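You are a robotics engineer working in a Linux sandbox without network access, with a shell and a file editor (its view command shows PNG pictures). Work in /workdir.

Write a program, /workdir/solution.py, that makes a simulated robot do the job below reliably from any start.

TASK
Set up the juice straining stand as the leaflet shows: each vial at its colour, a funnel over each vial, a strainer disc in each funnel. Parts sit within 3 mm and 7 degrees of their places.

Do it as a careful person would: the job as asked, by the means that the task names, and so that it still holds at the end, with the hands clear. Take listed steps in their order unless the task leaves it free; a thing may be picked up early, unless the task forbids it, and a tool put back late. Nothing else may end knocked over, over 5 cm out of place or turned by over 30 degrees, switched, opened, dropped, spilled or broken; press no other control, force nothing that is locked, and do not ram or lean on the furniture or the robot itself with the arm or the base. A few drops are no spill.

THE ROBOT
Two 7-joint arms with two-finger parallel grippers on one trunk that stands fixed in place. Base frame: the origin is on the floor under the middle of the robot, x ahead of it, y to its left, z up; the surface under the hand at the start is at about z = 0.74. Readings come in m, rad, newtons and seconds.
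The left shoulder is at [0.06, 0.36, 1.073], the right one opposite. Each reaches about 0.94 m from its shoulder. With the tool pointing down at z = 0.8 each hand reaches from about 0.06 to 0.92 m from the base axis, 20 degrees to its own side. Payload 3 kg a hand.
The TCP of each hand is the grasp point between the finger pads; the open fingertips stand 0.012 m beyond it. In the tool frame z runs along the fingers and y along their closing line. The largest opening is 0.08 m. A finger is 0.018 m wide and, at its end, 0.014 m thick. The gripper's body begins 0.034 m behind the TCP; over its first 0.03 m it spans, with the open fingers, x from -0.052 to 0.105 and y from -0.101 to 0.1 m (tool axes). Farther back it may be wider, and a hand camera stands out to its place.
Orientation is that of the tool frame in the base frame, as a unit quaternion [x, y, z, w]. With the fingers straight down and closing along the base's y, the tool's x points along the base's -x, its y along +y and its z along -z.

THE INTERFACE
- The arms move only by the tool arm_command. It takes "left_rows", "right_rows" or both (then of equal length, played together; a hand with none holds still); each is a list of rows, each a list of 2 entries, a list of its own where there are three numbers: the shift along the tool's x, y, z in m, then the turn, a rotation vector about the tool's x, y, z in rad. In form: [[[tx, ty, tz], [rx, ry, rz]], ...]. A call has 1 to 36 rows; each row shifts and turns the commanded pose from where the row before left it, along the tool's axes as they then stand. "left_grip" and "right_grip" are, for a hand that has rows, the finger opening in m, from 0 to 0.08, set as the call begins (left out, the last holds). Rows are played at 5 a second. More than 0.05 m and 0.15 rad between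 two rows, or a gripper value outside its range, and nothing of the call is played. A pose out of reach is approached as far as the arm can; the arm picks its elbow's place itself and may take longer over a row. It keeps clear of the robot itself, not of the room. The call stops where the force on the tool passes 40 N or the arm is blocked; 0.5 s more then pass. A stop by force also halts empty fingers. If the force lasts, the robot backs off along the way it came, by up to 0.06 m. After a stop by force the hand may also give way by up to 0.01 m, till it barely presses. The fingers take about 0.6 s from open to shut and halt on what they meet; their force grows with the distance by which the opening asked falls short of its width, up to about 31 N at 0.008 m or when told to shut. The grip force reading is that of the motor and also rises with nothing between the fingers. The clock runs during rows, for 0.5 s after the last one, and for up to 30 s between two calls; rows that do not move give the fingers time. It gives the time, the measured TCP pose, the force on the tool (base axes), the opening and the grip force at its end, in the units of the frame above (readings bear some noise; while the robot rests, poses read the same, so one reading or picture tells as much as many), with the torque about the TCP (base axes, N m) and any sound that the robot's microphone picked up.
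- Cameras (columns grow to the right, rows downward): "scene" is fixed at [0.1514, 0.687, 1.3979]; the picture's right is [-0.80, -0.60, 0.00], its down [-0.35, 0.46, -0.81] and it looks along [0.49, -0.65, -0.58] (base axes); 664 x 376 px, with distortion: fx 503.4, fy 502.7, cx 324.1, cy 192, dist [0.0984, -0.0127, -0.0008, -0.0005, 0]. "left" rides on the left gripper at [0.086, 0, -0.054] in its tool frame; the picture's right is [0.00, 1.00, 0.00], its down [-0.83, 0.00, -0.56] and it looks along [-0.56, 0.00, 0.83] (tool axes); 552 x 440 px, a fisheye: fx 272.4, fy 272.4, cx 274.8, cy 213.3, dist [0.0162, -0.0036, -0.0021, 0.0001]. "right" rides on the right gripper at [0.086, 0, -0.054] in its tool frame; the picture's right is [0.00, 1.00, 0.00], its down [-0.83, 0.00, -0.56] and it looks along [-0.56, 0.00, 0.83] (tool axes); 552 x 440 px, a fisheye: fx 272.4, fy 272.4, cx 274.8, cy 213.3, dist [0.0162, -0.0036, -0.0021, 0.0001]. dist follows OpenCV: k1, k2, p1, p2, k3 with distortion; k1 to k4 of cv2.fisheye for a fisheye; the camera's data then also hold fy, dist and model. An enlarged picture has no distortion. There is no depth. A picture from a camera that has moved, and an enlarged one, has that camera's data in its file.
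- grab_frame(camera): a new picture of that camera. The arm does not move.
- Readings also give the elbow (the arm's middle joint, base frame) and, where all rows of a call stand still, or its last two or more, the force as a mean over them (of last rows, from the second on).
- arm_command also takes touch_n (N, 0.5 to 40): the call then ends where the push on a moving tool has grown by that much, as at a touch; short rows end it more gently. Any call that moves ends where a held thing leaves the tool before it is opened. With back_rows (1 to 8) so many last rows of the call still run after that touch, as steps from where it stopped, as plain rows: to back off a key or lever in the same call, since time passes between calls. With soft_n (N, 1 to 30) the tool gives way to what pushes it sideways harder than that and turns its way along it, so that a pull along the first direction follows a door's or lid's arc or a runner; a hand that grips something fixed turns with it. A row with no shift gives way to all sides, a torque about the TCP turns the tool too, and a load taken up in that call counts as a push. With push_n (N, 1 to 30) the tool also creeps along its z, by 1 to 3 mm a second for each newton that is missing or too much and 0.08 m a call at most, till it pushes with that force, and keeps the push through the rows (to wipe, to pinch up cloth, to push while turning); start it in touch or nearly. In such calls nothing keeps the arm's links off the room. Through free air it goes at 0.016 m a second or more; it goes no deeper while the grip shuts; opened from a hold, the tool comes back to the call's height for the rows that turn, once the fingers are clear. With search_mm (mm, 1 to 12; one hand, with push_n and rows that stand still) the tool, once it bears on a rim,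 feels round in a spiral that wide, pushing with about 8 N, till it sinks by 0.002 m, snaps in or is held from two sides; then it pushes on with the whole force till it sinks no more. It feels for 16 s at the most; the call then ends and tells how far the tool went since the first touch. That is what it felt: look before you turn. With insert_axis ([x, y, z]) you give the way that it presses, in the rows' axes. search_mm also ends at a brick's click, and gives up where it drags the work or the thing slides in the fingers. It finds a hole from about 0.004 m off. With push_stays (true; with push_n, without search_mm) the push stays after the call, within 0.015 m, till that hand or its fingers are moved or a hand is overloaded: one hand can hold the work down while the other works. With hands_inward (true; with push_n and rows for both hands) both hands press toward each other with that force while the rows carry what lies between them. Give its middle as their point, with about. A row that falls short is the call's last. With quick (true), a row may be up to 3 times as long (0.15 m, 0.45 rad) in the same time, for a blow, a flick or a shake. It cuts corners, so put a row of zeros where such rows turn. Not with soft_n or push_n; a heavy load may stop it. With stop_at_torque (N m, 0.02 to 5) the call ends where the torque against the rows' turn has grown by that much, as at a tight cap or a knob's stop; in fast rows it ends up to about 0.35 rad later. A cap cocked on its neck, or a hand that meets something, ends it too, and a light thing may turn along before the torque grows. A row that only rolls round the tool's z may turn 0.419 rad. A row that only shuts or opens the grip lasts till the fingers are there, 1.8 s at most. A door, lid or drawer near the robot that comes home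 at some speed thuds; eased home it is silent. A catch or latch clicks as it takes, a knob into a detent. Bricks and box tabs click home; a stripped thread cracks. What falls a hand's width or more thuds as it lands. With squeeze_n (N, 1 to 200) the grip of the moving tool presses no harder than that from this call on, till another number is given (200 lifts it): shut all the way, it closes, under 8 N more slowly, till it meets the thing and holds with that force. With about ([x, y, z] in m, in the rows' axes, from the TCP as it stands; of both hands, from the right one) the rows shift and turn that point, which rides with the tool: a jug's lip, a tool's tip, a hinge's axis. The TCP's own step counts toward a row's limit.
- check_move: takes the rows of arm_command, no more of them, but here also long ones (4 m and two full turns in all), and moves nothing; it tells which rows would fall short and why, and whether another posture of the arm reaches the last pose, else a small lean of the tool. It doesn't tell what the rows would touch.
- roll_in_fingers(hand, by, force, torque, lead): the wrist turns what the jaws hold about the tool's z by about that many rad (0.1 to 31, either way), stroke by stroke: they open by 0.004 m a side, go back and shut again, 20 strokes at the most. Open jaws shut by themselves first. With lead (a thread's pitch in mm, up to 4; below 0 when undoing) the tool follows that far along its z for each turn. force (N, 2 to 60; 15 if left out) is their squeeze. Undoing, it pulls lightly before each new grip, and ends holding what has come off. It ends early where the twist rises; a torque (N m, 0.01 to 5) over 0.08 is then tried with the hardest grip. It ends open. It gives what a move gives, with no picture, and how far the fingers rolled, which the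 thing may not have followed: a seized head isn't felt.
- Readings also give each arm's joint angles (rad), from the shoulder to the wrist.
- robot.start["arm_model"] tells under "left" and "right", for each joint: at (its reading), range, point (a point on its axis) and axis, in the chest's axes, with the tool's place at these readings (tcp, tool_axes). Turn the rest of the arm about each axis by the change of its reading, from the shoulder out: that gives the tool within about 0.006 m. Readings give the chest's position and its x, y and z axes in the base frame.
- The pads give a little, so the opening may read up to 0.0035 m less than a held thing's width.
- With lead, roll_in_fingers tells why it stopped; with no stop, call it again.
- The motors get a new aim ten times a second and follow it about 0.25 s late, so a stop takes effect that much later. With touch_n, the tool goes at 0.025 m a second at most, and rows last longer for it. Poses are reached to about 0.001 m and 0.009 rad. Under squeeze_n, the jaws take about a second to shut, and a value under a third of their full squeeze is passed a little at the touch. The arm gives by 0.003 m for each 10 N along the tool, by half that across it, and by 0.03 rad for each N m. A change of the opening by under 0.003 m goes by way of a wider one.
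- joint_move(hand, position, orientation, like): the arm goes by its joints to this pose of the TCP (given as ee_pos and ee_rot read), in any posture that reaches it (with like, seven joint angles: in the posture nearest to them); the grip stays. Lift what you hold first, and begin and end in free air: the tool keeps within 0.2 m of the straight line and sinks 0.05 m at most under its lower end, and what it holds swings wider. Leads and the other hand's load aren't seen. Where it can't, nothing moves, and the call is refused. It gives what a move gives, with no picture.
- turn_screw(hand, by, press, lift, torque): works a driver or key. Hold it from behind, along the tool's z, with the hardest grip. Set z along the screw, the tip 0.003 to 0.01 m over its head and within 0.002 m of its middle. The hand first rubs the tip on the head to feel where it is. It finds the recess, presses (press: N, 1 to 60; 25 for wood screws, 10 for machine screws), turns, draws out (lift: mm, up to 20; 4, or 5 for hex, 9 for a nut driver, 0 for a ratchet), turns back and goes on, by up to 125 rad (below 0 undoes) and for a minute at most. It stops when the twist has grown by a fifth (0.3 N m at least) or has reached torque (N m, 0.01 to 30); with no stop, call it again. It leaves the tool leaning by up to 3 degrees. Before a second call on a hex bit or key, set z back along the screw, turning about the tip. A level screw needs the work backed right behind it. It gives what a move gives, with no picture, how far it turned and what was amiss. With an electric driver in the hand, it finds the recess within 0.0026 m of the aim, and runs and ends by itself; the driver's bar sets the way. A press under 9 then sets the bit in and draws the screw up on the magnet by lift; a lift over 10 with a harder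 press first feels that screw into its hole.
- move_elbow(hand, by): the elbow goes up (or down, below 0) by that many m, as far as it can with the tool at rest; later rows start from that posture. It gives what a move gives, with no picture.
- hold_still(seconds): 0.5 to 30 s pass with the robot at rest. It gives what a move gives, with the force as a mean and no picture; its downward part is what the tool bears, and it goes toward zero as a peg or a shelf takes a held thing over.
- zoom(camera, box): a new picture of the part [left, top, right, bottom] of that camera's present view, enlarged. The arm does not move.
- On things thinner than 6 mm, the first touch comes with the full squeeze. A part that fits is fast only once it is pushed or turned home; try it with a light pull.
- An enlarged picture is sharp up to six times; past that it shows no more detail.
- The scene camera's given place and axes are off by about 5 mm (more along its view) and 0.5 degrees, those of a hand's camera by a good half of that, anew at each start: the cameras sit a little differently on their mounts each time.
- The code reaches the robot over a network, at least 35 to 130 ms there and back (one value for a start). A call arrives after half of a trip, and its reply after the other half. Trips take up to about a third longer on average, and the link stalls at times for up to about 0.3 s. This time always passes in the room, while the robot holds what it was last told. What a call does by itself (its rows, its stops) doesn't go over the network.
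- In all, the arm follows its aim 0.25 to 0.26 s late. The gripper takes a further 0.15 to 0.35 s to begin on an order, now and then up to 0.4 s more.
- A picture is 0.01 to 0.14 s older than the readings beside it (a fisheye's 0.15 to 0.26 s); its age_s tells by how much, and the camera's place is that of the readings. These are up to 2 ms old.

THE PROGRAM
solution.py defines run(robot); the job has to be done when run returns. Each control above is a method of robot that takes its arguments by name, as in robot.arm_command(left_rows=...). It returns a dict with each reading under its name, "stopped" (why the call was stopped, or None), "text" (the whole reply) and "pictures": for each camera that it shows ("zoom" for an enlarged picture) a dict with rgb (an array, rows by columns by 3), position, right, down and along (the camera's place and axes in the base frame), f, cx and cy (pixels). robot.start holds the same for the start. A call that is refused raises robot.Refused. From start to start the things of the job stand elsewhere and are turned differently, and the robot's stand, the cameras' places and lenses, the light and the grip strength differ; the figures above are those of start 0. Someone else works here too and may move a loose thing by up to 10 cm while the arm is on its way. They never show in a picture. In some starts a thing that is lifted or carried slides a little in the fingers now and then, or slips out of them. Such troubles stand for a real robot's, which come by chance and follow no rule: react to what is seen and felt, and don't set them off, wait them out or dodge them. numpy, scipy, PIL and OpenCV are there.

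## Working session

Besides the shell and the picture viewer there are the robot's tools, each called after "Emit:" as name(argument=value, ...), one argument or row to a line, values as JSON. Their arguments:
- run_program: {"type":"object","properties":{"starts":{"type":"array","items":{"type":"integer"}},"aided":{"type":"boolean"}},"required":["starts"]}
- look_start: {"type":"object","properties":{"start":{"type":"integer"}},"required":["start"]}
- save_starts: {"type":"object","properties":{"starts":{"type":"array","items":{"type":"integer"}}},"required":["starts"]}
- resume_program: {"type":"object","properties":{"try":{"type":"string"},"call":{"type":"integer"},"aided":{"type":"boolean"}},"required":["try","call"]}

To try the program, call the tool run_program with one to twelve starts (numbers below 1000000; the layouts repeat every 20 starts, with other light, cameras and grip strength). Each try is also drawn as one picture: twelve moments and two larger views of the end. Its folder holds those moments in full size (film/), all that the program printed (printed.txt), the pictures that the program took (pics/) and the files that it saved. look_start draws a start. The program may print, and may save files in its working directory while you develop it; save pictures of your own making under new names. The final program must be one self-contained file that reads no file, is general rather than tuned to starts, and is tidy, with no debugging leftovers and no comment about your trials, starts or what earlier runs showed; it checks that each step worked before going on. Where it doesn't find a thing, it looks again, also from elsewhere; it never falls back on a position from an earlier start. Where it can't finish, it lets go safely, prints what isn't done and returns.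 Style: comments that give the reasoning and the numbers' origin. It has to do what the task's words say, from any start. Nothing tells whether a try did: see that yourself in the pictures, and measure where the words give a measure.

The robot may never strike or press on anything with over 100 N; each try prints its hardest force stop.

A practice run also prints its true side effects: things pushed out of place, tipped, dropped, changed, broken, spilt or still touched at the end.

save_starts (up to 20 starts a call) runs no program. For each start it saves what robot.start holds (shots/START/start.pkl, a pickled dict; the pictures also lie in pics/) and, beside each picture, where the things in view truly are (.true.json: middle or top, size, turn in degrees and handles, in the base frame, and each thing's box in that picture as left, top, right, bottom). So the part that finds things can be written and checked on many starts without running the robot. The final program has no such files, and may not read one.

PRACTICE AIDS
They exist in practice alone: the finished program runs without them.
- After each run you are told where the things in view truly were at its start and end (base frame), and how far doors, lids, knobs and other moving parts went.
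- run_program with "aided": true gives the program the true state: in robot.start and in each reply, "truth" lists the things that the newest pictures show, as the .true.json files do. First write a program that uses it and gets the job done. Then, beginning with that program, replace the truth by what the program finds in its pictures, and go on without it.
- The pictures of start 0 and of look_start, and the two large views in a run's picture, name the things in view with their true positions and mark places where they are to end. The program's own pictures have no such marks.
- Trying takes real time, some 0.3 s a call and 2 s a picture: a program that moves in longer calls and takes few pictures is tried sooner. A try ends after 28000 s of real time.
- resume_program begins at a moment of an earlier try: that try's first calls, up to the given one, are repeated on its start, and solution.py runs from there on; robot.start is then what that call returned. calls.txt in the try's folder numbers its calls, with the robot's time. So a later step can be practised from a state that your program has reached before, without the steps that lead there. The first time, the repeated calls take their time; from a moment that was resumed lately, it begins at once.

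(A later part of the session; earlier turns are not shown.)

Emit:
run_program(
  starts=[300,301,302,303,304,305,306,307,308,309,310,311],
)

```text
start 300: the program ran to its end; ended at 1486 s after 767 calls; force stops 0; side effects: none; picture: runs/030_start300/film.png
truly, at the start (base frame, m): pillar middle [0.596, 0.239, 0.786], turned -103.0 degrees; pillar middle [0.653, 0.388, 0.786], turned -118.0 degrees; bridge bar middle [0.842, 0.195, 0.746], turned -89.0 degrees; red vial middle [0.72, 0.383, 0.771], turned -176.0 degrees; filter funnel middle [0.713, -0.162, 0.761], turned 13.0 degrees; strainer disc middle [0.603, -0.134, 0.762], turned -91.0 degrees; yellow vial middle [0.696, 0.309, 0.771], turned -106.0 degrees; filter funnel middle [0.71, -0.27, 0.778], turned -90.0 degrees; strainer disc middle [0.539, -0.138, 0.762], turned -89.0 degrees; green vial middle [0.757, 0.45, 0.771], turned -66.0 degrees; filter funnel middle [0.74, -0.38, 0.768], turned 29.0 degrees; strainer disc middle [0.657, -0.44, 0.762], turned -2.0 degrees; blue vial middle [0.647, 0.261, 0.771], turned -93.0 degrees; filter funnel middle [0.77, -0.242, 0.778], turned -90.0 degrees; strainer disc middle [0.618, -0.205, 0.762], turned -41.0 degrees; purple vial middle [0.925, 0.346, 0.771], turned 89.0 degrees
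truly, at the end (base frame, m): pillar middle [0.709, 0.208, 0.794], turned -100.0 degrees; pillar middle [0.709, -0.108, 0.794], turned -103.0 degrees; bridge bar middle [0.709, 0.05, 0.83], turned -90.0 degrees; red vial middle [0.71, 0.163, 0.779], turned -177.0 degrees; filter funnel middle [0.709, 0.05, 0.836], turned 15.0 degrees; strainer disc middle [0.708, 0.106, 0.862], turned -90.0 degrees; yellow vial middle [0.709, 0.105, 0.779], turned -89.0 degrees; filter funnel middle [0.708, 0.162, 0.836], turned -104.0 degrees; strainer disc middle [0.709, 0.162, 0.862], turned -89.0 degrees; green vial middle [0.708, 0.049, 0.779], turned 29.0 degrees; filter funnel middle [0.709, -0.007, 0.836], turned 29.0 degrees; strainer disc middle [0.71, 0.049, 0.862], turned -3.0 degrees; blue vial middle [0.71, -0.006, 0.779], turned -93.0 degrees; filter funnel middle [0.709, 0.105, 0.836], turned -89.0 degrees; strainer disc middle [0.708, -0.007, 0.862], turned -41.0 degrees; purple vial middle [0.709, -0.062, 0.779], turned 28.0 degrees
Taking stock: the left hand did not arrive: stopped in row 15 (left hand): the held thing left the tool; the commanded pose is now the measured one.
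Taking stock: the right hand did not arrive: stopped in row 27 (right hand): the held thing left the tool; the commanded pose is now the measured one.
Taking stock: the left hand did not arrive: stopped in row 13 (left hand): the held thing left the tool; the commanded pose is now the measured one.
Taking stock: a bar is not where it was.
Taking stock: the fingers met something on their way down to the bar.
Taking stock: the fingers met something on their way down to the bar.
Taking stock: the fingers met something on their way down to the bar.
Taking stock: the fingers met something on their way down to the bar.
The stand is set up.

start 301: the program ran to its end; ended at 811 s after 481 calls; force stops 0; side effects: none; picture: runs/030_start301/film.png
truly, at the start (base frame, m): pillar middle [0.359, 0.229, 0.786], turned -104.0 degrees; pillar middle [0.264, 0.326, 0.786], turned -76.0 degrees; bridge bar middle [0.268, -0.012, 0.746], turned -95.0 degrees; red vial middle [0.412, 0.353, 0.771], turned 89.0 degrees; filter funnel middle [0.41, -0.264, 0.778], turned -90.0 degrees; strainer disc middle [0.351, -0.231, 0.762], turned -120.0 degrees; yellow vial middle [0.47, 0.25, 0.771], turned -77.0 degrees; filter funnel middle [0.41, -0.32, 0.778], turned -90.0 degrees; strainer disc middle [0.305, -0.309, 0.762], turned -77.0 degrees; green vial middle [0.465, 0.41, 0.771], turned 145.0 degrees; filter funnel middle [0.392, -0.427, 0.768], turned 117.0 degrees; strainer disc middle [0.327, -0.394, 0.762], turned -97.0 degrees; blue vial middle [0.424, 0.282, 0.771], turned 93.0 degrees; filter funnel middle [0.597, -0.335, 0.768], turned 9.0 degrees; strainer disc middle [0.245, -0.308, 0.762], turned -75.0 degrees; purple vial middle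 [0.553, 0.269, 0.771], turned 105.0 degrees
truly, at the end (base frame, m): pillar middle [0.409, 0.158, 0.794], turned -103.0 degrees; pillar middle [0.409, -0.158, 0.794], turned -16.0 degrees; bridge bar middle [0.409, 0.0, 0.83], turned -90.0 degrees; red vial middle [0.408, 0.112, 0.779], turned 90.0 degrees; filter funnel middle [0.409, 0.056, 0.836], turned -90.0 degrees; strainer disc middle [0.41, 0.112, 0.862], turned -119.0 degrees; yellow vial middle [0.408, 0.057, 0.779], turned -77.0 degrees; filter funnel middle [0.409, 0.0, 0.836], turned -93.0 degrees; strainer disc middle [0.409, 0.0, 0.862], turned -76.0 degrees; green vial middle [0.408, -0.001, 0.779], turned 145.0 degrees; filter funnel middle [0.409, -0.112, 0.836], turned 116.0 degrees; strainer disc middle [0.411, -0.056, 0.862], turned -96.0 degrees; blue vial middle [0.409, -0.056, 0.779], turned 92.0 degrees; filter funnel middle [0.41, -0.056, 0.836], turned 7.0 degrees; strainer disc middle [0.409, 0.056, 0.862], turned -76.0 degrees; purple vial middle [0.408, -0.112, 0.779], turned 105.0 degrees
The stand is set up.

start 302: the program ran to its end; ended at 1051 s after 600 calls; force stops 0; side effects: none; picture: runs/030_start302/film.png
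truly, at the start (base frame, m): pillar middle [0.449, 0.362, 0.786], turned -105.0 degrees; pillar middle [0.434, 0.413, 0.786], turned -96.0 degrees; bridge bar middle [0.437, 0.133, 0.746], turned -87.0 degrees; red vial middle [0.547, 0.448, 0.771], turned -78.0 degrees; filter funnel middle [0.56, -0.164, 0.778], turned -90.0 degrees; strainer disc middle [0.455, -0.106, 0.762], turned -96.0 degrees; yellow vial middle [0.708, 0.304, 0.771], turned 132.0 degrees; filter funnel middle [0.56, -0.22, 0.778], turned -90.0 degrees; strainer disc middle [0.505, -0.119, 0.762], turned -90.0 degrees; green vial middle [0.535, 0.508, 0.771], turned -84.0 degrees; filter funnel middle [0.55, -0.349, 0.758], turned -101.0 degrees; strainer disc middle [0.511, -0.413, 0.762], turned 110.0 degrees; blue vial middle [0.559, 0.323, 0.771], turned 37.0 degrees; filter funnel middle [0.705, -0.231, 0.768], turned 70.0 degrees; strainer disc middle [0.392, -0.116, 0.762], turned 31.0 degrees; purple vial middle [0.73, 0.44, 0.771], turned -95.0 degrees
truly, at the end (base frame, m): pillar middle [0.559, -0.058, 0.794], turned -105.0 degrees; pillar middle [0.559, 0.258, 0.794], turned -93.0 degrees; bridge bar middle [0.558, 0.099, 0.83], turned -90.0 degrees; red vial middle [0.56, 0.212, 0.779], turned -78.0 degrees; filter funnel middle [0.559, 0.155, 0.836], turned -90.0 degrees; strainer disc middle [0.559, 0.211, 0.862], turned -96.0 degrees; yellow vial middle [0.56, 0.157, 0.779], turned 149.0 degrees; filter funnel middle [0.558, 0.211, 0.836], turned -91.0 degrees; strainer disc middle [0.559, 0.043, 0.862], turned -90.0 degrees; green vial middle [0.559, 0.101, 0.779], turned -84.0 degrees; filter funnel middle [0.559, -0.012, 0.836], turned 84.0 degrees; strainer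 disc middle [0.56, -0.012, 0.862], turned 110.0 degrees; blue vial middle [0.559, 0.045, 0.779], turned 37.0 degrees; filter funnel middle [0.559, 0.099, 0.836], turned 64.0 degrees; strainer disc middle [0.559, 0.155, 0.862], turned 31.0 degrees; purple vial middle [0.56, -0.012, 0.779], turned -96.0 degrees
Taking stock: the left hand did not arrive: stopped in row 15 (left hand): the held thing left the tool; the commanded pose is now the measured one.
Taking stock: the right hand did not arrive: stopped in row 7 (right hand): the held thing left the tool; the commanded pose is now the measured one.
Taking stock: the right hand did not arrive: stopped in row 7 (right hand): the held thing left the tool; the commanded pose is now the measured one.
The stand is set up.

start 303: the program ran to its end; ended at 1184 s after 663 calls; force stops 0; side effects: none; picture: runs/030_start303/film.png
truly, at the start (base frame, m): pillar middle [0.507, 0.237, 0.786], turned -59.0 degrees; pillar middle [0.529, 0.342, 0.786], turned -63.0 degrees; bridge bar middle [0.485, 0.002, 0.746], turned 77.0 degrees; red vial middle [0.5, 0.292, 0.771], turned -33.0 degrees; filter funnel middle [0.61, -0.264, 0.778], turned -90.0 degrees; strainer disc middle [0.501, -0.208, 0.762], turned 94.0 degrees; yellow vial middle [0.65, 0.233, 0.771], turned 18.0 degrees; filter funnel middle [0.61, -0.32, 0.778], turned -90.0 degrees; strainer disc middle [0.529, -0.27, 0.762], turned -112.0 degrees; green vial middle [0.593, 0.371, 0.771], turned 56.0 degrees; filter funnel middle [0.652, -0.471, 0.761], turned -160.0 degrees; strainer disc middle [0.471, -0.49, 0.762], turned 158.0 degrees; blue vial middle [0.651, 0.311, 0.771], turned 133.0 degrees; filter funnel middle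 [0.67, -0.292, 0.778], turned -90.0 degrees; strainer disc middle [0.522, -0.329, 0.762], turned -74.0 degrees; purple vial middle [0.78, 0.297, 0.771], turned -112.0 degrees
truly, at the end (base frame, m): pillar middle [0.609, 0.158, 0.794], turned -59.0 degrees; pillar middle [0.609, -0.158, 0.794], turned -62.0 degrees; bridge bar middle [0.609, -0.001, 0.83], turned 90.0 degrees; red vial middle [0.61, 0.111, 0.779], turned -23.0 degrees; filter funnel middle [0.61, -0.001, 0.836], turned -90.0 degrees; strainer disc middle [0.609, 0.113, 0.862], turned 94.0 degrees; yellow vial middle [0.609, 0.056, 0.779], turned -13.0 degrees; filter funnel middle [0.609, 0.055, 0.836], turned -90.0 degrees; strainer disc middle [0.609, 0.054, 0.862], turned -112.0 degrees; green vial middle [0.609, -0.001, 0.779], turned 41.0 degrees; filter funnel middle [0.609, 0.112, 0.836], turned 131.0 degrees; strainer disc middle [0.609, -0.114, 0.862], turned 162.0 degrees; blue vial middle [0.609, -0.056, 0.779], turned 65.0 degrees; filter funnel middle [0.609, -0.057, 0.836], turned -91.0 degrees; strainer disc middle [0.609, -0.001, 0.862], turned -75.0 degrees; purple vial middle [0.61, -0.113, 0.779], turned -113.0 degrees
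Taking stock: the left hand did not arrive: stopped in row 10 (left hand): the held thing left the tool; the commanded pose is now the measured one.
Taking stock: the left hand did not arrive: stopped in row 19 (left hand): the held thing left the tool; the commanded pose is now the measured one.
Taking stock: the left hand did not arrive: stopped in row 14 (left hand): the held thing left the tool; the commanded pose is now the measured one.
Taking stock: the right hand did not arrive: stopped in row 8 (right hand): the held thing left the tool; the commanded pose is now the measured one.
The stand is set up.

start 304: the program ran to its end; ended at 953 s after 545 calls; force stops 0; side effects: none; picture: runs/030_start304/film.png
truly, at the start (base frame, m): pillar middle [0.496, 0.279, 0.786], turned -63.0 degrees; pillar middle [0.542, 0.282, 0.786], turned -67.0 degrees; bridge bar middle [0.472, 0.071, 0.746], turned -93.0 degrees; red vial middle [0.54, 0.351, 0.771], turned 169.0 degrees; filter funnel middle [0.61, -0.214, 0.778], turned -90.0 degrees; strainer disc middle [0.505, -0.159, 0.762], turned -137.0 degrees; yellow vial middle [0.748, 0.205, 0.771], turned 70.0 degrees; filter funnel middle [0.61, -0.27, 0.778], turned -90.0 degrees; strainer disc middle [0.538, -0.287, 0.762], turned 62.0 degrees; green vial middle [0.673, 0.445, 0.771], turned -166.0 degrees; filter funnel middle [0.608, -0.378, 0.768], turned 132.0 degrees; strainer disc middle [0.482, -0.374, 0.762], turned -41.0 degrees; blue vial middle [0.611, 0.299, 0.771], turned -93.0 degrees; filter funnel middle [0.67, -0.242, 0.778], turned -90.0 degrees; strainer disc middle [0.504, -0.228, 0.762], turned -82.0 degrees; purple vial middle [0.71, 0.316, 0.771],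 turned 78.0 degrees
truly, at the end (base frame, m): pillar middle [0.609, 0.207, 0.794], turned -63.0 degrees; pillar middle [0.609, -0.109, 0.794], turned -52.0 degrees; bridge bar middle [0.609, 0.048, 0.83], turned -90.0 degrees; red vial middle [0.61, 0.162, 0.779], turned 171.0 degrees; filter funnel middle [0.61, 0.105, 0.836], turned -91.0 degrees; strainer disc middle [0.609, 0.162, 0.862], turned -138.0 degrees; yellow vial middle [0.608, 0.105, 0.779], turned 13.0 degrees; filter funnel middle [0.608, -0.007, 0.836], turned -91.0 degrees; strainer disc middle [0.608, -0.006, 0.862], turned 61.0 degrees; green vial middle [0.608, 0.05, 0.779], turned -167.0 degrees; filter funnel middle [0.608, -0.063, 0.836], turned 133.0 degrees; strainer disc middle [0.61, 0.106, 0.862], turned -41.0 degrees; blue vial middle [0.609, -0.006, 0.779], turned -93.0 degrees; filter funnel middle [0.608, 0.049, 0.836], turned -89.0 degrees; strainer disc middle [0.608, 0.049, 0.862], turned -80.0 degrees; purple vial middle [0.608, -0.063, 0.779], turned 78.0 degrees
Taking stock: the left hand did not arrive: stopped in row 8 (left hand): the held thing left the tool; the commanded pose is now the measured one.
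Taking stock: the funnel did not stay in its place.
The stand is set up.

start 305: the program ran to its end; ended at 779 s after 476 calls; force stops 0; side effects: none; picture: runs/030_start305/film.png
truly, at the start (base frame, m): pillar middle [0.46, 0.305, 0.786], turned -96.0 degrees; pillar middle [0.39, 0.342, 0.786], turned -96.0 degrees; bridge bar middle [0.422, 0.084, 0.746], turned 77.0 degrees; red vial middle [0.67, 0.411, 0.771], turned 157.0 degrees; filter funnel middle [0.56, -0.214, 0.778], turned -90.0 degrees; strainer disc middle [0.456, -0.134, 0.762], turned -56.0 degrees; yellow vial middle [0.639, 0.25, 0.771], turned 61.0 degrees; filter funnel middle [0.56, -0.27, 0.778], turned -90.0 degrees; strainer disc middle [0.481, -0.228, 0.762], turned 138.0 degrees; green vial middle [0.499, 0.359, 0.771], turned 73.0 degrees; filter funnel middle [0.613, -0.384, 0.768], turned 42.0 degrees; strainer disc middle [0.501, -0.301, 0.762], turned -67.0 degrees; blue vial middle [0.575, 0.279, 0.771], turned -59.0 degrees; filter funnel middle [0.709, -0.16, 0.768], turned -78.0 degrees; strainer disc middle [0.399, -0.202, 0.762], turned 136.0 degrees; purple vial middle [0.706, 0.244, 0.771], turned 35.0 degrees
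truly, at the end (base frame, m): pillar middle [0.559, -0.109, 0.794], turned -96.0 degrees; pillar middle [0.559, 0.207, 0.794], turned -97.0 degrees; bridge bar middle [0.559, 0.049, 0.83], turned 90.0 degrees; red vial middle [0.558, 0.162, 0.779], turned 156.0 degrees; filter funnel middle [0.558, 0.049, 0.836], turned -91.0 degrees; strainer disc middle [0.559, 0.161, 0.862], turned -56.0 degrees; yellow vial middle [0.558, 0.105, 0.779], turned 62.0 degrees; filter funnel middle [0.559, 0.16, 0.836], turned -90.0 degrees; strainer disc middle [0.56, 0.106, 0.862], turned 138.0 degrees; green vial middle [0.558, 0.049, 0.779], turned 72.0 degrees; filter funnel middle [0.558, -0.064, 0.836], turned 41.0 degrees; strainer disc middle [0.56, -0.007, 0.862], turned -70.0 degrees; blue vial middle [0.558, -0.007, 0.779], turned -59.0 degrees; filter funnel middle [0.559, 0.105, 0.836], turned -79.0 degrees; strainer disc middle [0.56, 0.049, 0.862], turned 137.0 degrees; purple vial middle [0.558, -0.063, 0.779], turned 48.0 degrees
The stand is set up.

start 306: the program ran to its end; ended at 796 s after 498 calls; force stops 0; side effects: none; picture: runs/030_start306/film.png
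truly, at the start (base frame, m): pillar middle [0.439, 0.294, 0.786], turned -92.0 degrees; pillar middle [0.441, 0.38, 0.786], turned -102.0 degrees; bridge bar middle [0.436, 0.08, 0.746], turned -97.0 degrees; red vial middle [0.643, 0.251, 0.771], turned 0.0 degrees; filter funnel middle [0.56, -0.214, 0.778], turned -90.0 degrees; strainer disc middle [0.492, -0.182, 0.762], turned -43.0 degrees; yellow vial middle [0.569, 0.289, 0.771], turned -90.0 degrees; filter funnel middle [0.56, -0.27, 0.778], turned -90.0 degrees; strainer disc middle [0.503, -0.251, 0.762], turned -76.0 degrees; green vial middle [0.548, 0.356, 0.771], turned -56.0 degrees; filter funnel middle [0.575, -0.387, 0.768], turned 120.0 degrees; strainer disc middle [0.464, -0.308, 0.762], turned -91.0 degrees; blue vial middle [0.498, 0.293, 0.771], turned -131.0 degrees; filter funnel middle [0.726, -0.193, 0.768], turned -177.0 degrees; strainer disc middle [0.402, -0.135, 0.762], turned 86.0 degrees; purple vial middle [0.639, 0.423, 0.771], turned 40.0 degrees
truly, at the end (base frame, m): pillar middle [0.559, -0.108, 0.794], turned -92.0 degrees; pillar middle [0.559, 0.208, 0.794], turned -102.0 degrees; bridge bar middle [0.559, 0.049, 0.83], turned -90.0 degrees; red vial middle [0.559, 0.161, 0.779], turned 1.0 degrees; filter funnel middle [0.559, 0.105, 0.836], turned -91.0 degrees; strainer disc middle [0.56, 0.106, 0.862], turned -42.0 degrees; yellow vial middle [0.559, 0.105, 0.779], turned -90.0 degrees; filter funnel middle [0.559, -0.007, 0.836], turned -90.0 degrees; strainer disc middle [0.56, 0.048, 0.862], turned -76.0 degrees; green vial middle [0.559, 0.049, 0.779], turned -56.0 degrees; filter funnel middle [0.559, -0.064, 0.836], turned 121.0 degrees; strainer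 disc middle [0.559, -0.006, 0.862], turned -91.0 degrees; blue vial middle [0.558, -0.005, 0.779], turned -147.0 degrees; filter funnel middle [0.559, 0.049, 0.836], turned -179.0 degrees; strainer disc middle [0.558, 0.161, 0.862], turned 80.0 degrees; purple vial middle [0.558, -0.062, 0.779], turned 39.0 degrees
The stand is set up.

start 307: the program ran to its end; ended at 1278 s after 457 calls; force stops 0; side effects: none; picture: runs/030_start307/film.png
truly, at the start (base frame, m): pillar middle [0.537, 0.396, 0.786], turned -110.0 degrees; pillar middle [0.47, 0.351, 0.786], turned -70.0 degrees; bridge bar middle [0.501, 0.107, 0.746], turned -88.0 degrees; red vial middle [0.721, 0.506, 0.771], turned 168.0 degrees; filter funnel middle [0.61, -0.164, 0.778], turned -90.0 degrees; strainer disc middle [0.521, -0.142, 0.762], turned -93.0 degrees; yellow vial middle [0.672, 0.328, 0.771], turned -82.0 degrees; filter funnel middle [0.61, -0.22, 0.778], turned -90.0 degrees; strainer disc middle [0.537, -0.252, 0.762], turned -109.0 degrees; green vial middle [0.505, 0.447, 0.771], turned 81.0 degrees; filter funnel middle [0.61, -0.276, 0.778], turned -90.0 degrees; strainer disc middle [0.498, -0.393, 0.762], turned -144.0 degrees; blue vial middle [0.586, 0.372, 0.771], turned 128.0 degrees; filter funnel middle [0.67, -0.192, 0.778], turned -90.0 degrees; strainer disc middle [0.451, -0.226, 0.762], turned 125.0 degrees; purple vial middle [0.668, 0.468, 0.771], turned -46.0 degrees
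truly, at the end (base frame, m): pillar middle [0.609, 0.258, 0.794], turned -111.0 degrees; pillar middle [0.609, -0.058, 0.794], turned -70.0 degrees; bridge bar middle [0.609, 0.099, 0.83], turned -90.0 degrees; red vial middle [0.61, 0.211, 0.779], turned 138.0 degrees; filter funnel middle [0.609, 0.211, 0.836], turned -91.0 degrees; strainer disc middle [0.521, -0.142, 0.762], turned -93.0 degrees; yellow vial middle [0.609, 0.155, 0.779], turned -83.0 degrees; filter funnel middle [0.61, 0.155, 0.836], turned -61.0 degrees; strainer disc middle [0.537, -0.252, 0.762], turned -109.0 degrees; green vial middle [0.609, 0.099, 0.779], turned 81.0 degrees; filter funnel middle [0.61, -0.276, 0.778], turned -90.0 degrees; strainer disc middle [0.498, -0.393, 0.762], turned -144.0 degrees; blue vial middle [0.609, 0.043, 0.779], turned 129.0 degrees; filter funnel middle [0.67, -0.192, 0.778], turned -90.0 degrees; strainer disc middle [0.451, -0.226, 0.762], turned 125.0 degrees; purple vial middle [0.608, -0.011, 0.779], turned -1.0 degrees
Taking stock: the left hand did not arrive: stopped in row 25 (left hand): the held thing left the tool; the commanded pose is now the measured one.
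Taking stock: there is no way to get a funnel to its place.
Taking stock: there is no way to get a funnel to its place.
Taking stock: there is no way to get a funnel to its place.
Taking stock: there is no way to get a funnel to its place.
Taking stock: there is no way to get a funnel to its place.
Taking stock: there is no way to get a funnel to its place.
Taking stock: there is no way to get a funnel to its place.
Taking stock: there is no way to get a funnel to its place.
Taking stock: there is no way to get a funnel to its place.
Taking stock: there is no way to get a funnel to its place.
Taking stock: there is no way to get a funnel to its place.
Stopped: there is no way to get a funnel to its place.
Not done: 3 x funnel.
Not done: 5 x disc.

start 308: the program ran to its end; ended at 777 s after 480 calls; force stops 0; side effects: none; picture: runs/030_start308/film.png
truly, at the start (base frame, m): pillar middle [0.402, 0.282, 0.786], turned -63.0 degrees; pillar middle [0.451, 0.405, 0.786], turned -61.0 degrees; bridge bar middle [0.443, 0.054, 0.746], turned -99.0 degrees; red vial middle [0.62, 0.291, 0.771], turned -7.0 degrees; filter funnel middle [0.56, -0.214, 0.778], turned -90.0 degrees; strainer disc middle [0.489, -0.182, 0.762], turned -65.0 degrees; yellow vial middle [0.607, 0.343, 0.771], turned 8.0 degrees; filter funnel middle [0.56, -0.27, 0.778], turned -90.0 degrees; strainer disc middle [0.447, -0.279, 0.762], turned -152.0 degrees; green vial middle [0.684, 0.421, 0.771], turned 44.0 degrees; filter funnel middle [0.619, -0.435, 0.768], turned 50.0 degrees; strainer disc middle [0.446, -0.381, 0.762], turned -31.0 degrees; blue vial middle [0.479, 0.323, 0.771], turned -15.0 degrees; filter funnel middle [0.684, -0.246, 0.768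], turned -108.0 degrees; strainer disc middle [0.426, -0.159, 0.762], turned 29.0 degrees; purple vial middle [0.664, 0.23, 0.771], turned 156.0 degrees
truly, at the end (base frame, m): pillar middle [0.559, 0.207, 0.794], turned -63.0 degrees; pillar middle [0.559, -0.108, 0.794], turned -61.0 degrees; bridge bar middle [0.559, 0.049, 0.83], turned -90.0 degrees; red vial middle [0.559, 0.162, 0.779], turned -7.0 degrees; filter funnel middle [0.558, -0.007, 0.836], turned -91.0 degrees; strainer disc middle [0.559, 0.105, 0.862], turned -71.0 degrees; yellow vial middle [0.559, 0.107, 0.779], turned 7.0 degrees; filter funnel middle [0.559, 0.105, 0.836], turned -91.0 degrees; strainer disc middle [0.559, 0.16, 0.862], turned -152.0 degrees; green vial middle [0.558, 0.049, 0.779], turned 44.0 degrees; filter funnel middle [0.559, 0.16, 0.836], turned 49.0 degrees; strainer disc middle [0.559, -0.007, 0.862], turned -30.0 degrees; blue vial middle [0.558, -0.006, 0.779], turned -30.0 degrees; filter funnel middle [0.559, -0.062, 0.836], turned -138.0 degrees; strainer disc middle [0.56, 0.049, 0.862], turned 16.0 degrees; purple vial middle [0.558, -0.062, 0.779], turned 156.0 degrees
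Taking stock: a disc is not where it was.
The stand is set up.

start 309: the program ran to its end; ended at 802 s after 476 calls; force stops 0; side effects: none; picture: runs/030_start309/film.png
truly, at the start (base frame, m): pillar middle [0.484, 0.305, 0.786], turned -102.0 degrees; pillar middle [0.526, 0.409, 0.786], turned -121.0 degrees; bridge bar middle [0.473, 0.071, 0.746], turned -84.0 degrees; red vial middle [0.626, 0.286, 0.771], turned -97.0 degrees; filter funnel middle [0.61, -0.214, 0.778], turned -90.0 degrees; strainer disc middle [0.518, -0.181, 0.762], turned -89.0 degrees; yellow vial middle [0.728, 0.183, 0.771], turned 115.0 degrees; filter funnel middle [0.61, -0.27, 0.778], turned -90.0 degrees; strainer disc middle [0.549, -0.257, 0.762], turned -99.0 degrees; green vial middle [0.456, 0.415, 0.771], turned -40.0 degrees; filter funnel middle [0.621, -0.42, 0.768], turned -105.0 degrees; strainer disc middle [0.51, -0.404, 0.762], turned 146.0 degrees; blue vial middle [0.561, 0.293, 0.771], turned 14.0 degrees; filter funnel middle [0.67, -0.242, 0.778], turned -90.0 degrees; strainer disc middle [0.464, -0.189, 0.762], turned 81.0 degrees; purple vial middle [0.691, 0.449, 0.771], turned -174.0 degrees
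truly, at the end (base frame, m): pillar middle [0.609, -0.109, 0.794], turned -102.0 degrees; pillar middle [0.609, 0.207, 0.794], turned -121.0 degrees; bridge bar middle [0.609, 0.05, 0.83], turned -90.0 degrees; red vial middle [0.608, 0.161, 0.779], turned -96.0 degrees; filter funnel middle [0.609, 0.106, 0.836], turned -89.0 degrees; strainer disc middle [0.61, 0.162, 0.862], turned -89.0 degrees; yellow vial middle [0.609, 0.105, 0.779], turned 115.0 degrees; filter funnel middle [0.61, -0.006, 0.836], turned -91.0 degrees; strainer disc middle [0.61, -0.007, 0.862], turned -100.0 degrees; green vial middle [0.609, 0.049, 0.779], turned -40.0 degrees; filter funnel middle [0.609, 0.049, 0.836], turned -105.0 degrees; strainer disc middle [0.609, 0.106, 0.862], turned 146.0 degrees; blue vial middle [0.608, -0.007, 0.779], turned 14.0 degrees; filter funnel middle [0.609, -0.062, 0.836], turned -75.0 degrees; strainer disc middle [0.609, 0.05, 0.862], turned 79.0 degrees; purple vial middle [0.608, -0.063, 0.779], turned -175.0 degrees
The stand is set up.

start 310: the program ran to its end; ended at 825 s after 509 calls; force stops 0; side effects: none; picture: runs/030_start310/film.png
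truly, at the start (base frame, m): pillar middle [0.612, 0.395, 0.786], turned -116.0 degrees; pillar middle [0.656, 0.35, 0.786], turned -76.0 degrees; bridge bar middle [0.54, 0.113, 0.746], turned -90.0 degrees; red vial middle [0.521, 0.468, 0.771], turned -151.0 degrees; filter funnel middle [0.66, -0.164, 0.778], turned -90.0 degrees; strainer disc middle [0.579, -0.142, 0.762], turned 160.0 degrees; yellow vial middle [0.736, 0.315, 0.771], turned 105.0 degrees; filter funnel middle [0.66, -0.22, 0.778], turned -90.0 degrees; strainer disc middle [0.555, -0.236, 0.762], turned -60.0 degrees; green vial middle [0.576, 0.455, 0.771], turned 43.0 degrees; filter funnel middle [0.66, -0.276, 0.778], turned -90.0 degrees; strainer disc middle [0.663, -0.402, 0.762], turned -140.0 degrees; blue vial middle [0.586, 0.322, 0.771], turned -157.0 degrees; filter funnel middle [0.851, -0.094, 0.768], turned 133.0 degrees; strainer disc middle [0.492, -0.236, 0.762], turned 22.0 degrees; purple vial middle [0.66, 0.466, 0.771], turned -135.0 degrees
truly, at the end (base frame, m): pillar middle [0.659, -0.058, 0.794], turned -116.0 degrees; pillar middle [0.659, 0.258, 0.794], turned -75.0 degrees; bridge bar middle [0.659, 0.099, 0.83], turned -90.0 degrees; red vial middle [0.658, 0.213, 0.779], turned -151.0 degrees; filter funnel middle [0.658, 0.212, 0.836], turned -104.0 degrees; strainer disc middle [0.658, 0.212, 0.862], turned 160.0 degrees; yellow vial middle [0.658, 0.157, 0.779], turned 105.0 degrees; filter funnel middle [0.66, 0.1, 0.836], turned -86.0 degrees; strainer disc middle [0.66, 0.101, 0.862], turned -60.0 degrees; green vial middle [0.659, 0.1, 0.779], turned 43.0 degrees; filter funnel middle [0.659, 0.155, 0.836], turned -91.0 degrees; strainer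 disc middle [0.659, -0.012, 0.862], turned -139.0 degrees; blue vial middle [0.659, 0.045, 0.779], turned -157.0 degrees; filter funnel middle [0.659, -0.012, 0.836], turned 165.0 degrees; strainer disc middle [0.66, 0.044, 0.862], turned 25.0 degrees; purple vial middle [0.66, -0.012, 0.779], turned -134.0 degrees
The stand is set up.

start 311: the program ran to its end; ended at 901 s after 483 calls; force stops 0; side effects: none; picture: runs/030_start311/film.png
truly, at the start (base frame, m): pillar middle [0.648, 0.261, 0.786], turned -93.0 degrees; pillar middle [0.485, 0.315, 0.786], turned -92.0 degrees; bridge bar middle [0.511, 0.079, 0.746], turned -91.0 degrees; red vial middle [0.611, 0.326, 0.771], turned 11.0 degrees; filter funnel middle [0.66, -0.214, 0.778], turned -90.0 degrees; strainer disc middle [0.566, -0.192, 0.762], turned 150.0 degrees; yellow vial middle [0.759, 0.252, 0.771], turned -25.0 degrees; filter funnel middle [0.66, -0.27, 0.778], turned -90.0 degrees; strainer disc middle [0.601, -0.275, 0.762], turned 31.0 degrees; green vial middle [0.563, 0.403, 0.771], turned -21.0 degrees; filter funnel middle [0.629, -0.402, 0.768], turned 54.0 degrees; strainer disc middle [0.552, -0.399, 0.762], turned 178.0 degrees; blue vial middle [0.689, 0.361, 0.771], turned 72.0 degrees; filter funnel middle [0.821, -0.273, 0.768], turned 20.0 degrees; strainer disc middle [0.533, -0.129, 0.762], turned 174.0 degrees; purple vial middle [0.647, 0.417, 0.771], turned 120.0 degrees
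truly, at the end (base frame, m): pillar middle [0.659, 0.208, 0.794], turned -93.0 degrees; pillar middle [0.659, -0.108, 0.794], turned -93.0 degrees; bridge bar middle [0.659, 0.05, 0.83], turned -90.0 degrees; red vial middle [0.659, 0.162, 0.779], turned 11.0 degrees; filter funnel middle [0.658, 0.106, 0.836], turned -90.0 degrees; strainer disc middle [0.659, 0.05, 0.862], turned 150.0 degrees; yellow vial middle [0.66, 0.106, 0.779], turned -24.0 degrees; filter funnel middle [0.659, 0.051, 0.836], turned -105.0 degrees; strainer disc middle [0.661, -0.006, 0.862], turned 31.0 degrees; green vial middle [0.658, 0.05, 0.779], turned -22.0 degrees; filter funnel middle [0.66, -0.005, 0.836], turned 69.0 degrees; strainer disc middle [0.658, 0.106, 0.862], turned 178.0 degrees; blue vial middle [0.658, -0.005, 0.779], turned 71.0 degrees; filter funnel middle [0.658, -0.061, 0.836], turned -9.0 degrees; strainer disc middle [0.66, 0.161, 0.862], turned 169.0 degrees; purple vial middle [0.658, -0.061, 0.779], turned 120.0 degrees
The stand is set up.
```

```bash
cd /workdir; md5sum solution.py; wc -l solution.py src/*.py; ls runs | tail -15; cat runs/030_start307/printed.txt; cat runs/030_start300/printed.txt
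```

```text
5abc6fb6c2fdda0e21bdc8f2fc2f4f83  solution.py
  2358 solution.py
   345 src/a_shapes.py
   516 src/b_vision.py
   188 src/c_motion.py
   354 src/d_bench.py
    14 src/dev_drop.py
    14 src/dev_drop_disc.py
    12 src/dev_extra.py
     1 src/dev_off.py
   106 src/dev_on.py
    21 src/dev_resume.py
    24 src/dev_slide.py
    27 src/dev_survey.py
    10 src/dev_x.py
   417 src/e_plan.py
    54 src/explib.py
   538 src/f_job.py
  4999 total
028_start240
028_start253
029_start233
030_start300
030_start301
030_start302
030_start303
030_start304
030_start305
030_start306
030_start307
030_start308
030_start309
030_start310
030_start311
Taking stock: the left hand did not arrive: stopped in row 25 (left hand): the held thing left the tool; the commanded pose is now the measured one.
Taking stock: there is no way to get a funnel to its place.
Taking stock: there is no way to get a funnel to its place.
Taking stock: there is no way to get a funnel to its place.
Taking stock: there is no way to get a funnel to its place.
Taking stock: there is no way to get a funnel to its place.
Taking stock: there is no way to get a funnel to its place.
Taking stock: there is no way to get a funnel to its place.
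Taking stock: there is no way to get a funnel to its place.
Taking stock: there is no way to get a funnel to its place.
Taking stock: there is no way to get a funnel to its place.
Taking stock: there is no way to get a funnel to its place.
Stopped: there is no way to get a funnel to its place.
Not done: 3 x funnel.
Not done: 5 x disc.
Taking stock: the left hand did not arrive: stopped in row 15 (left hand): the held thing left the tool; the commanded pose is now the measured one.
Taking stock: the right hand did not arrive: stopped in row 27 (right hand): the held thing left the tool; the commanded pose is now the measured one.
Taking stock: the left hand did not arrive: stopped in row 13 (left hand): the held thing left the tool; the commanded pose is now the measured one.
Taking stock: a bar is not where it was.
Taking stock: the fingers met something on their way down to the bar.
Taking stock: the fingers met something on their way down to the bar.
Taking stock: the fingers met something on their way down to the bar.
Taking stock: the fingers met something on their way down to the bar.
The stand is set up.
```

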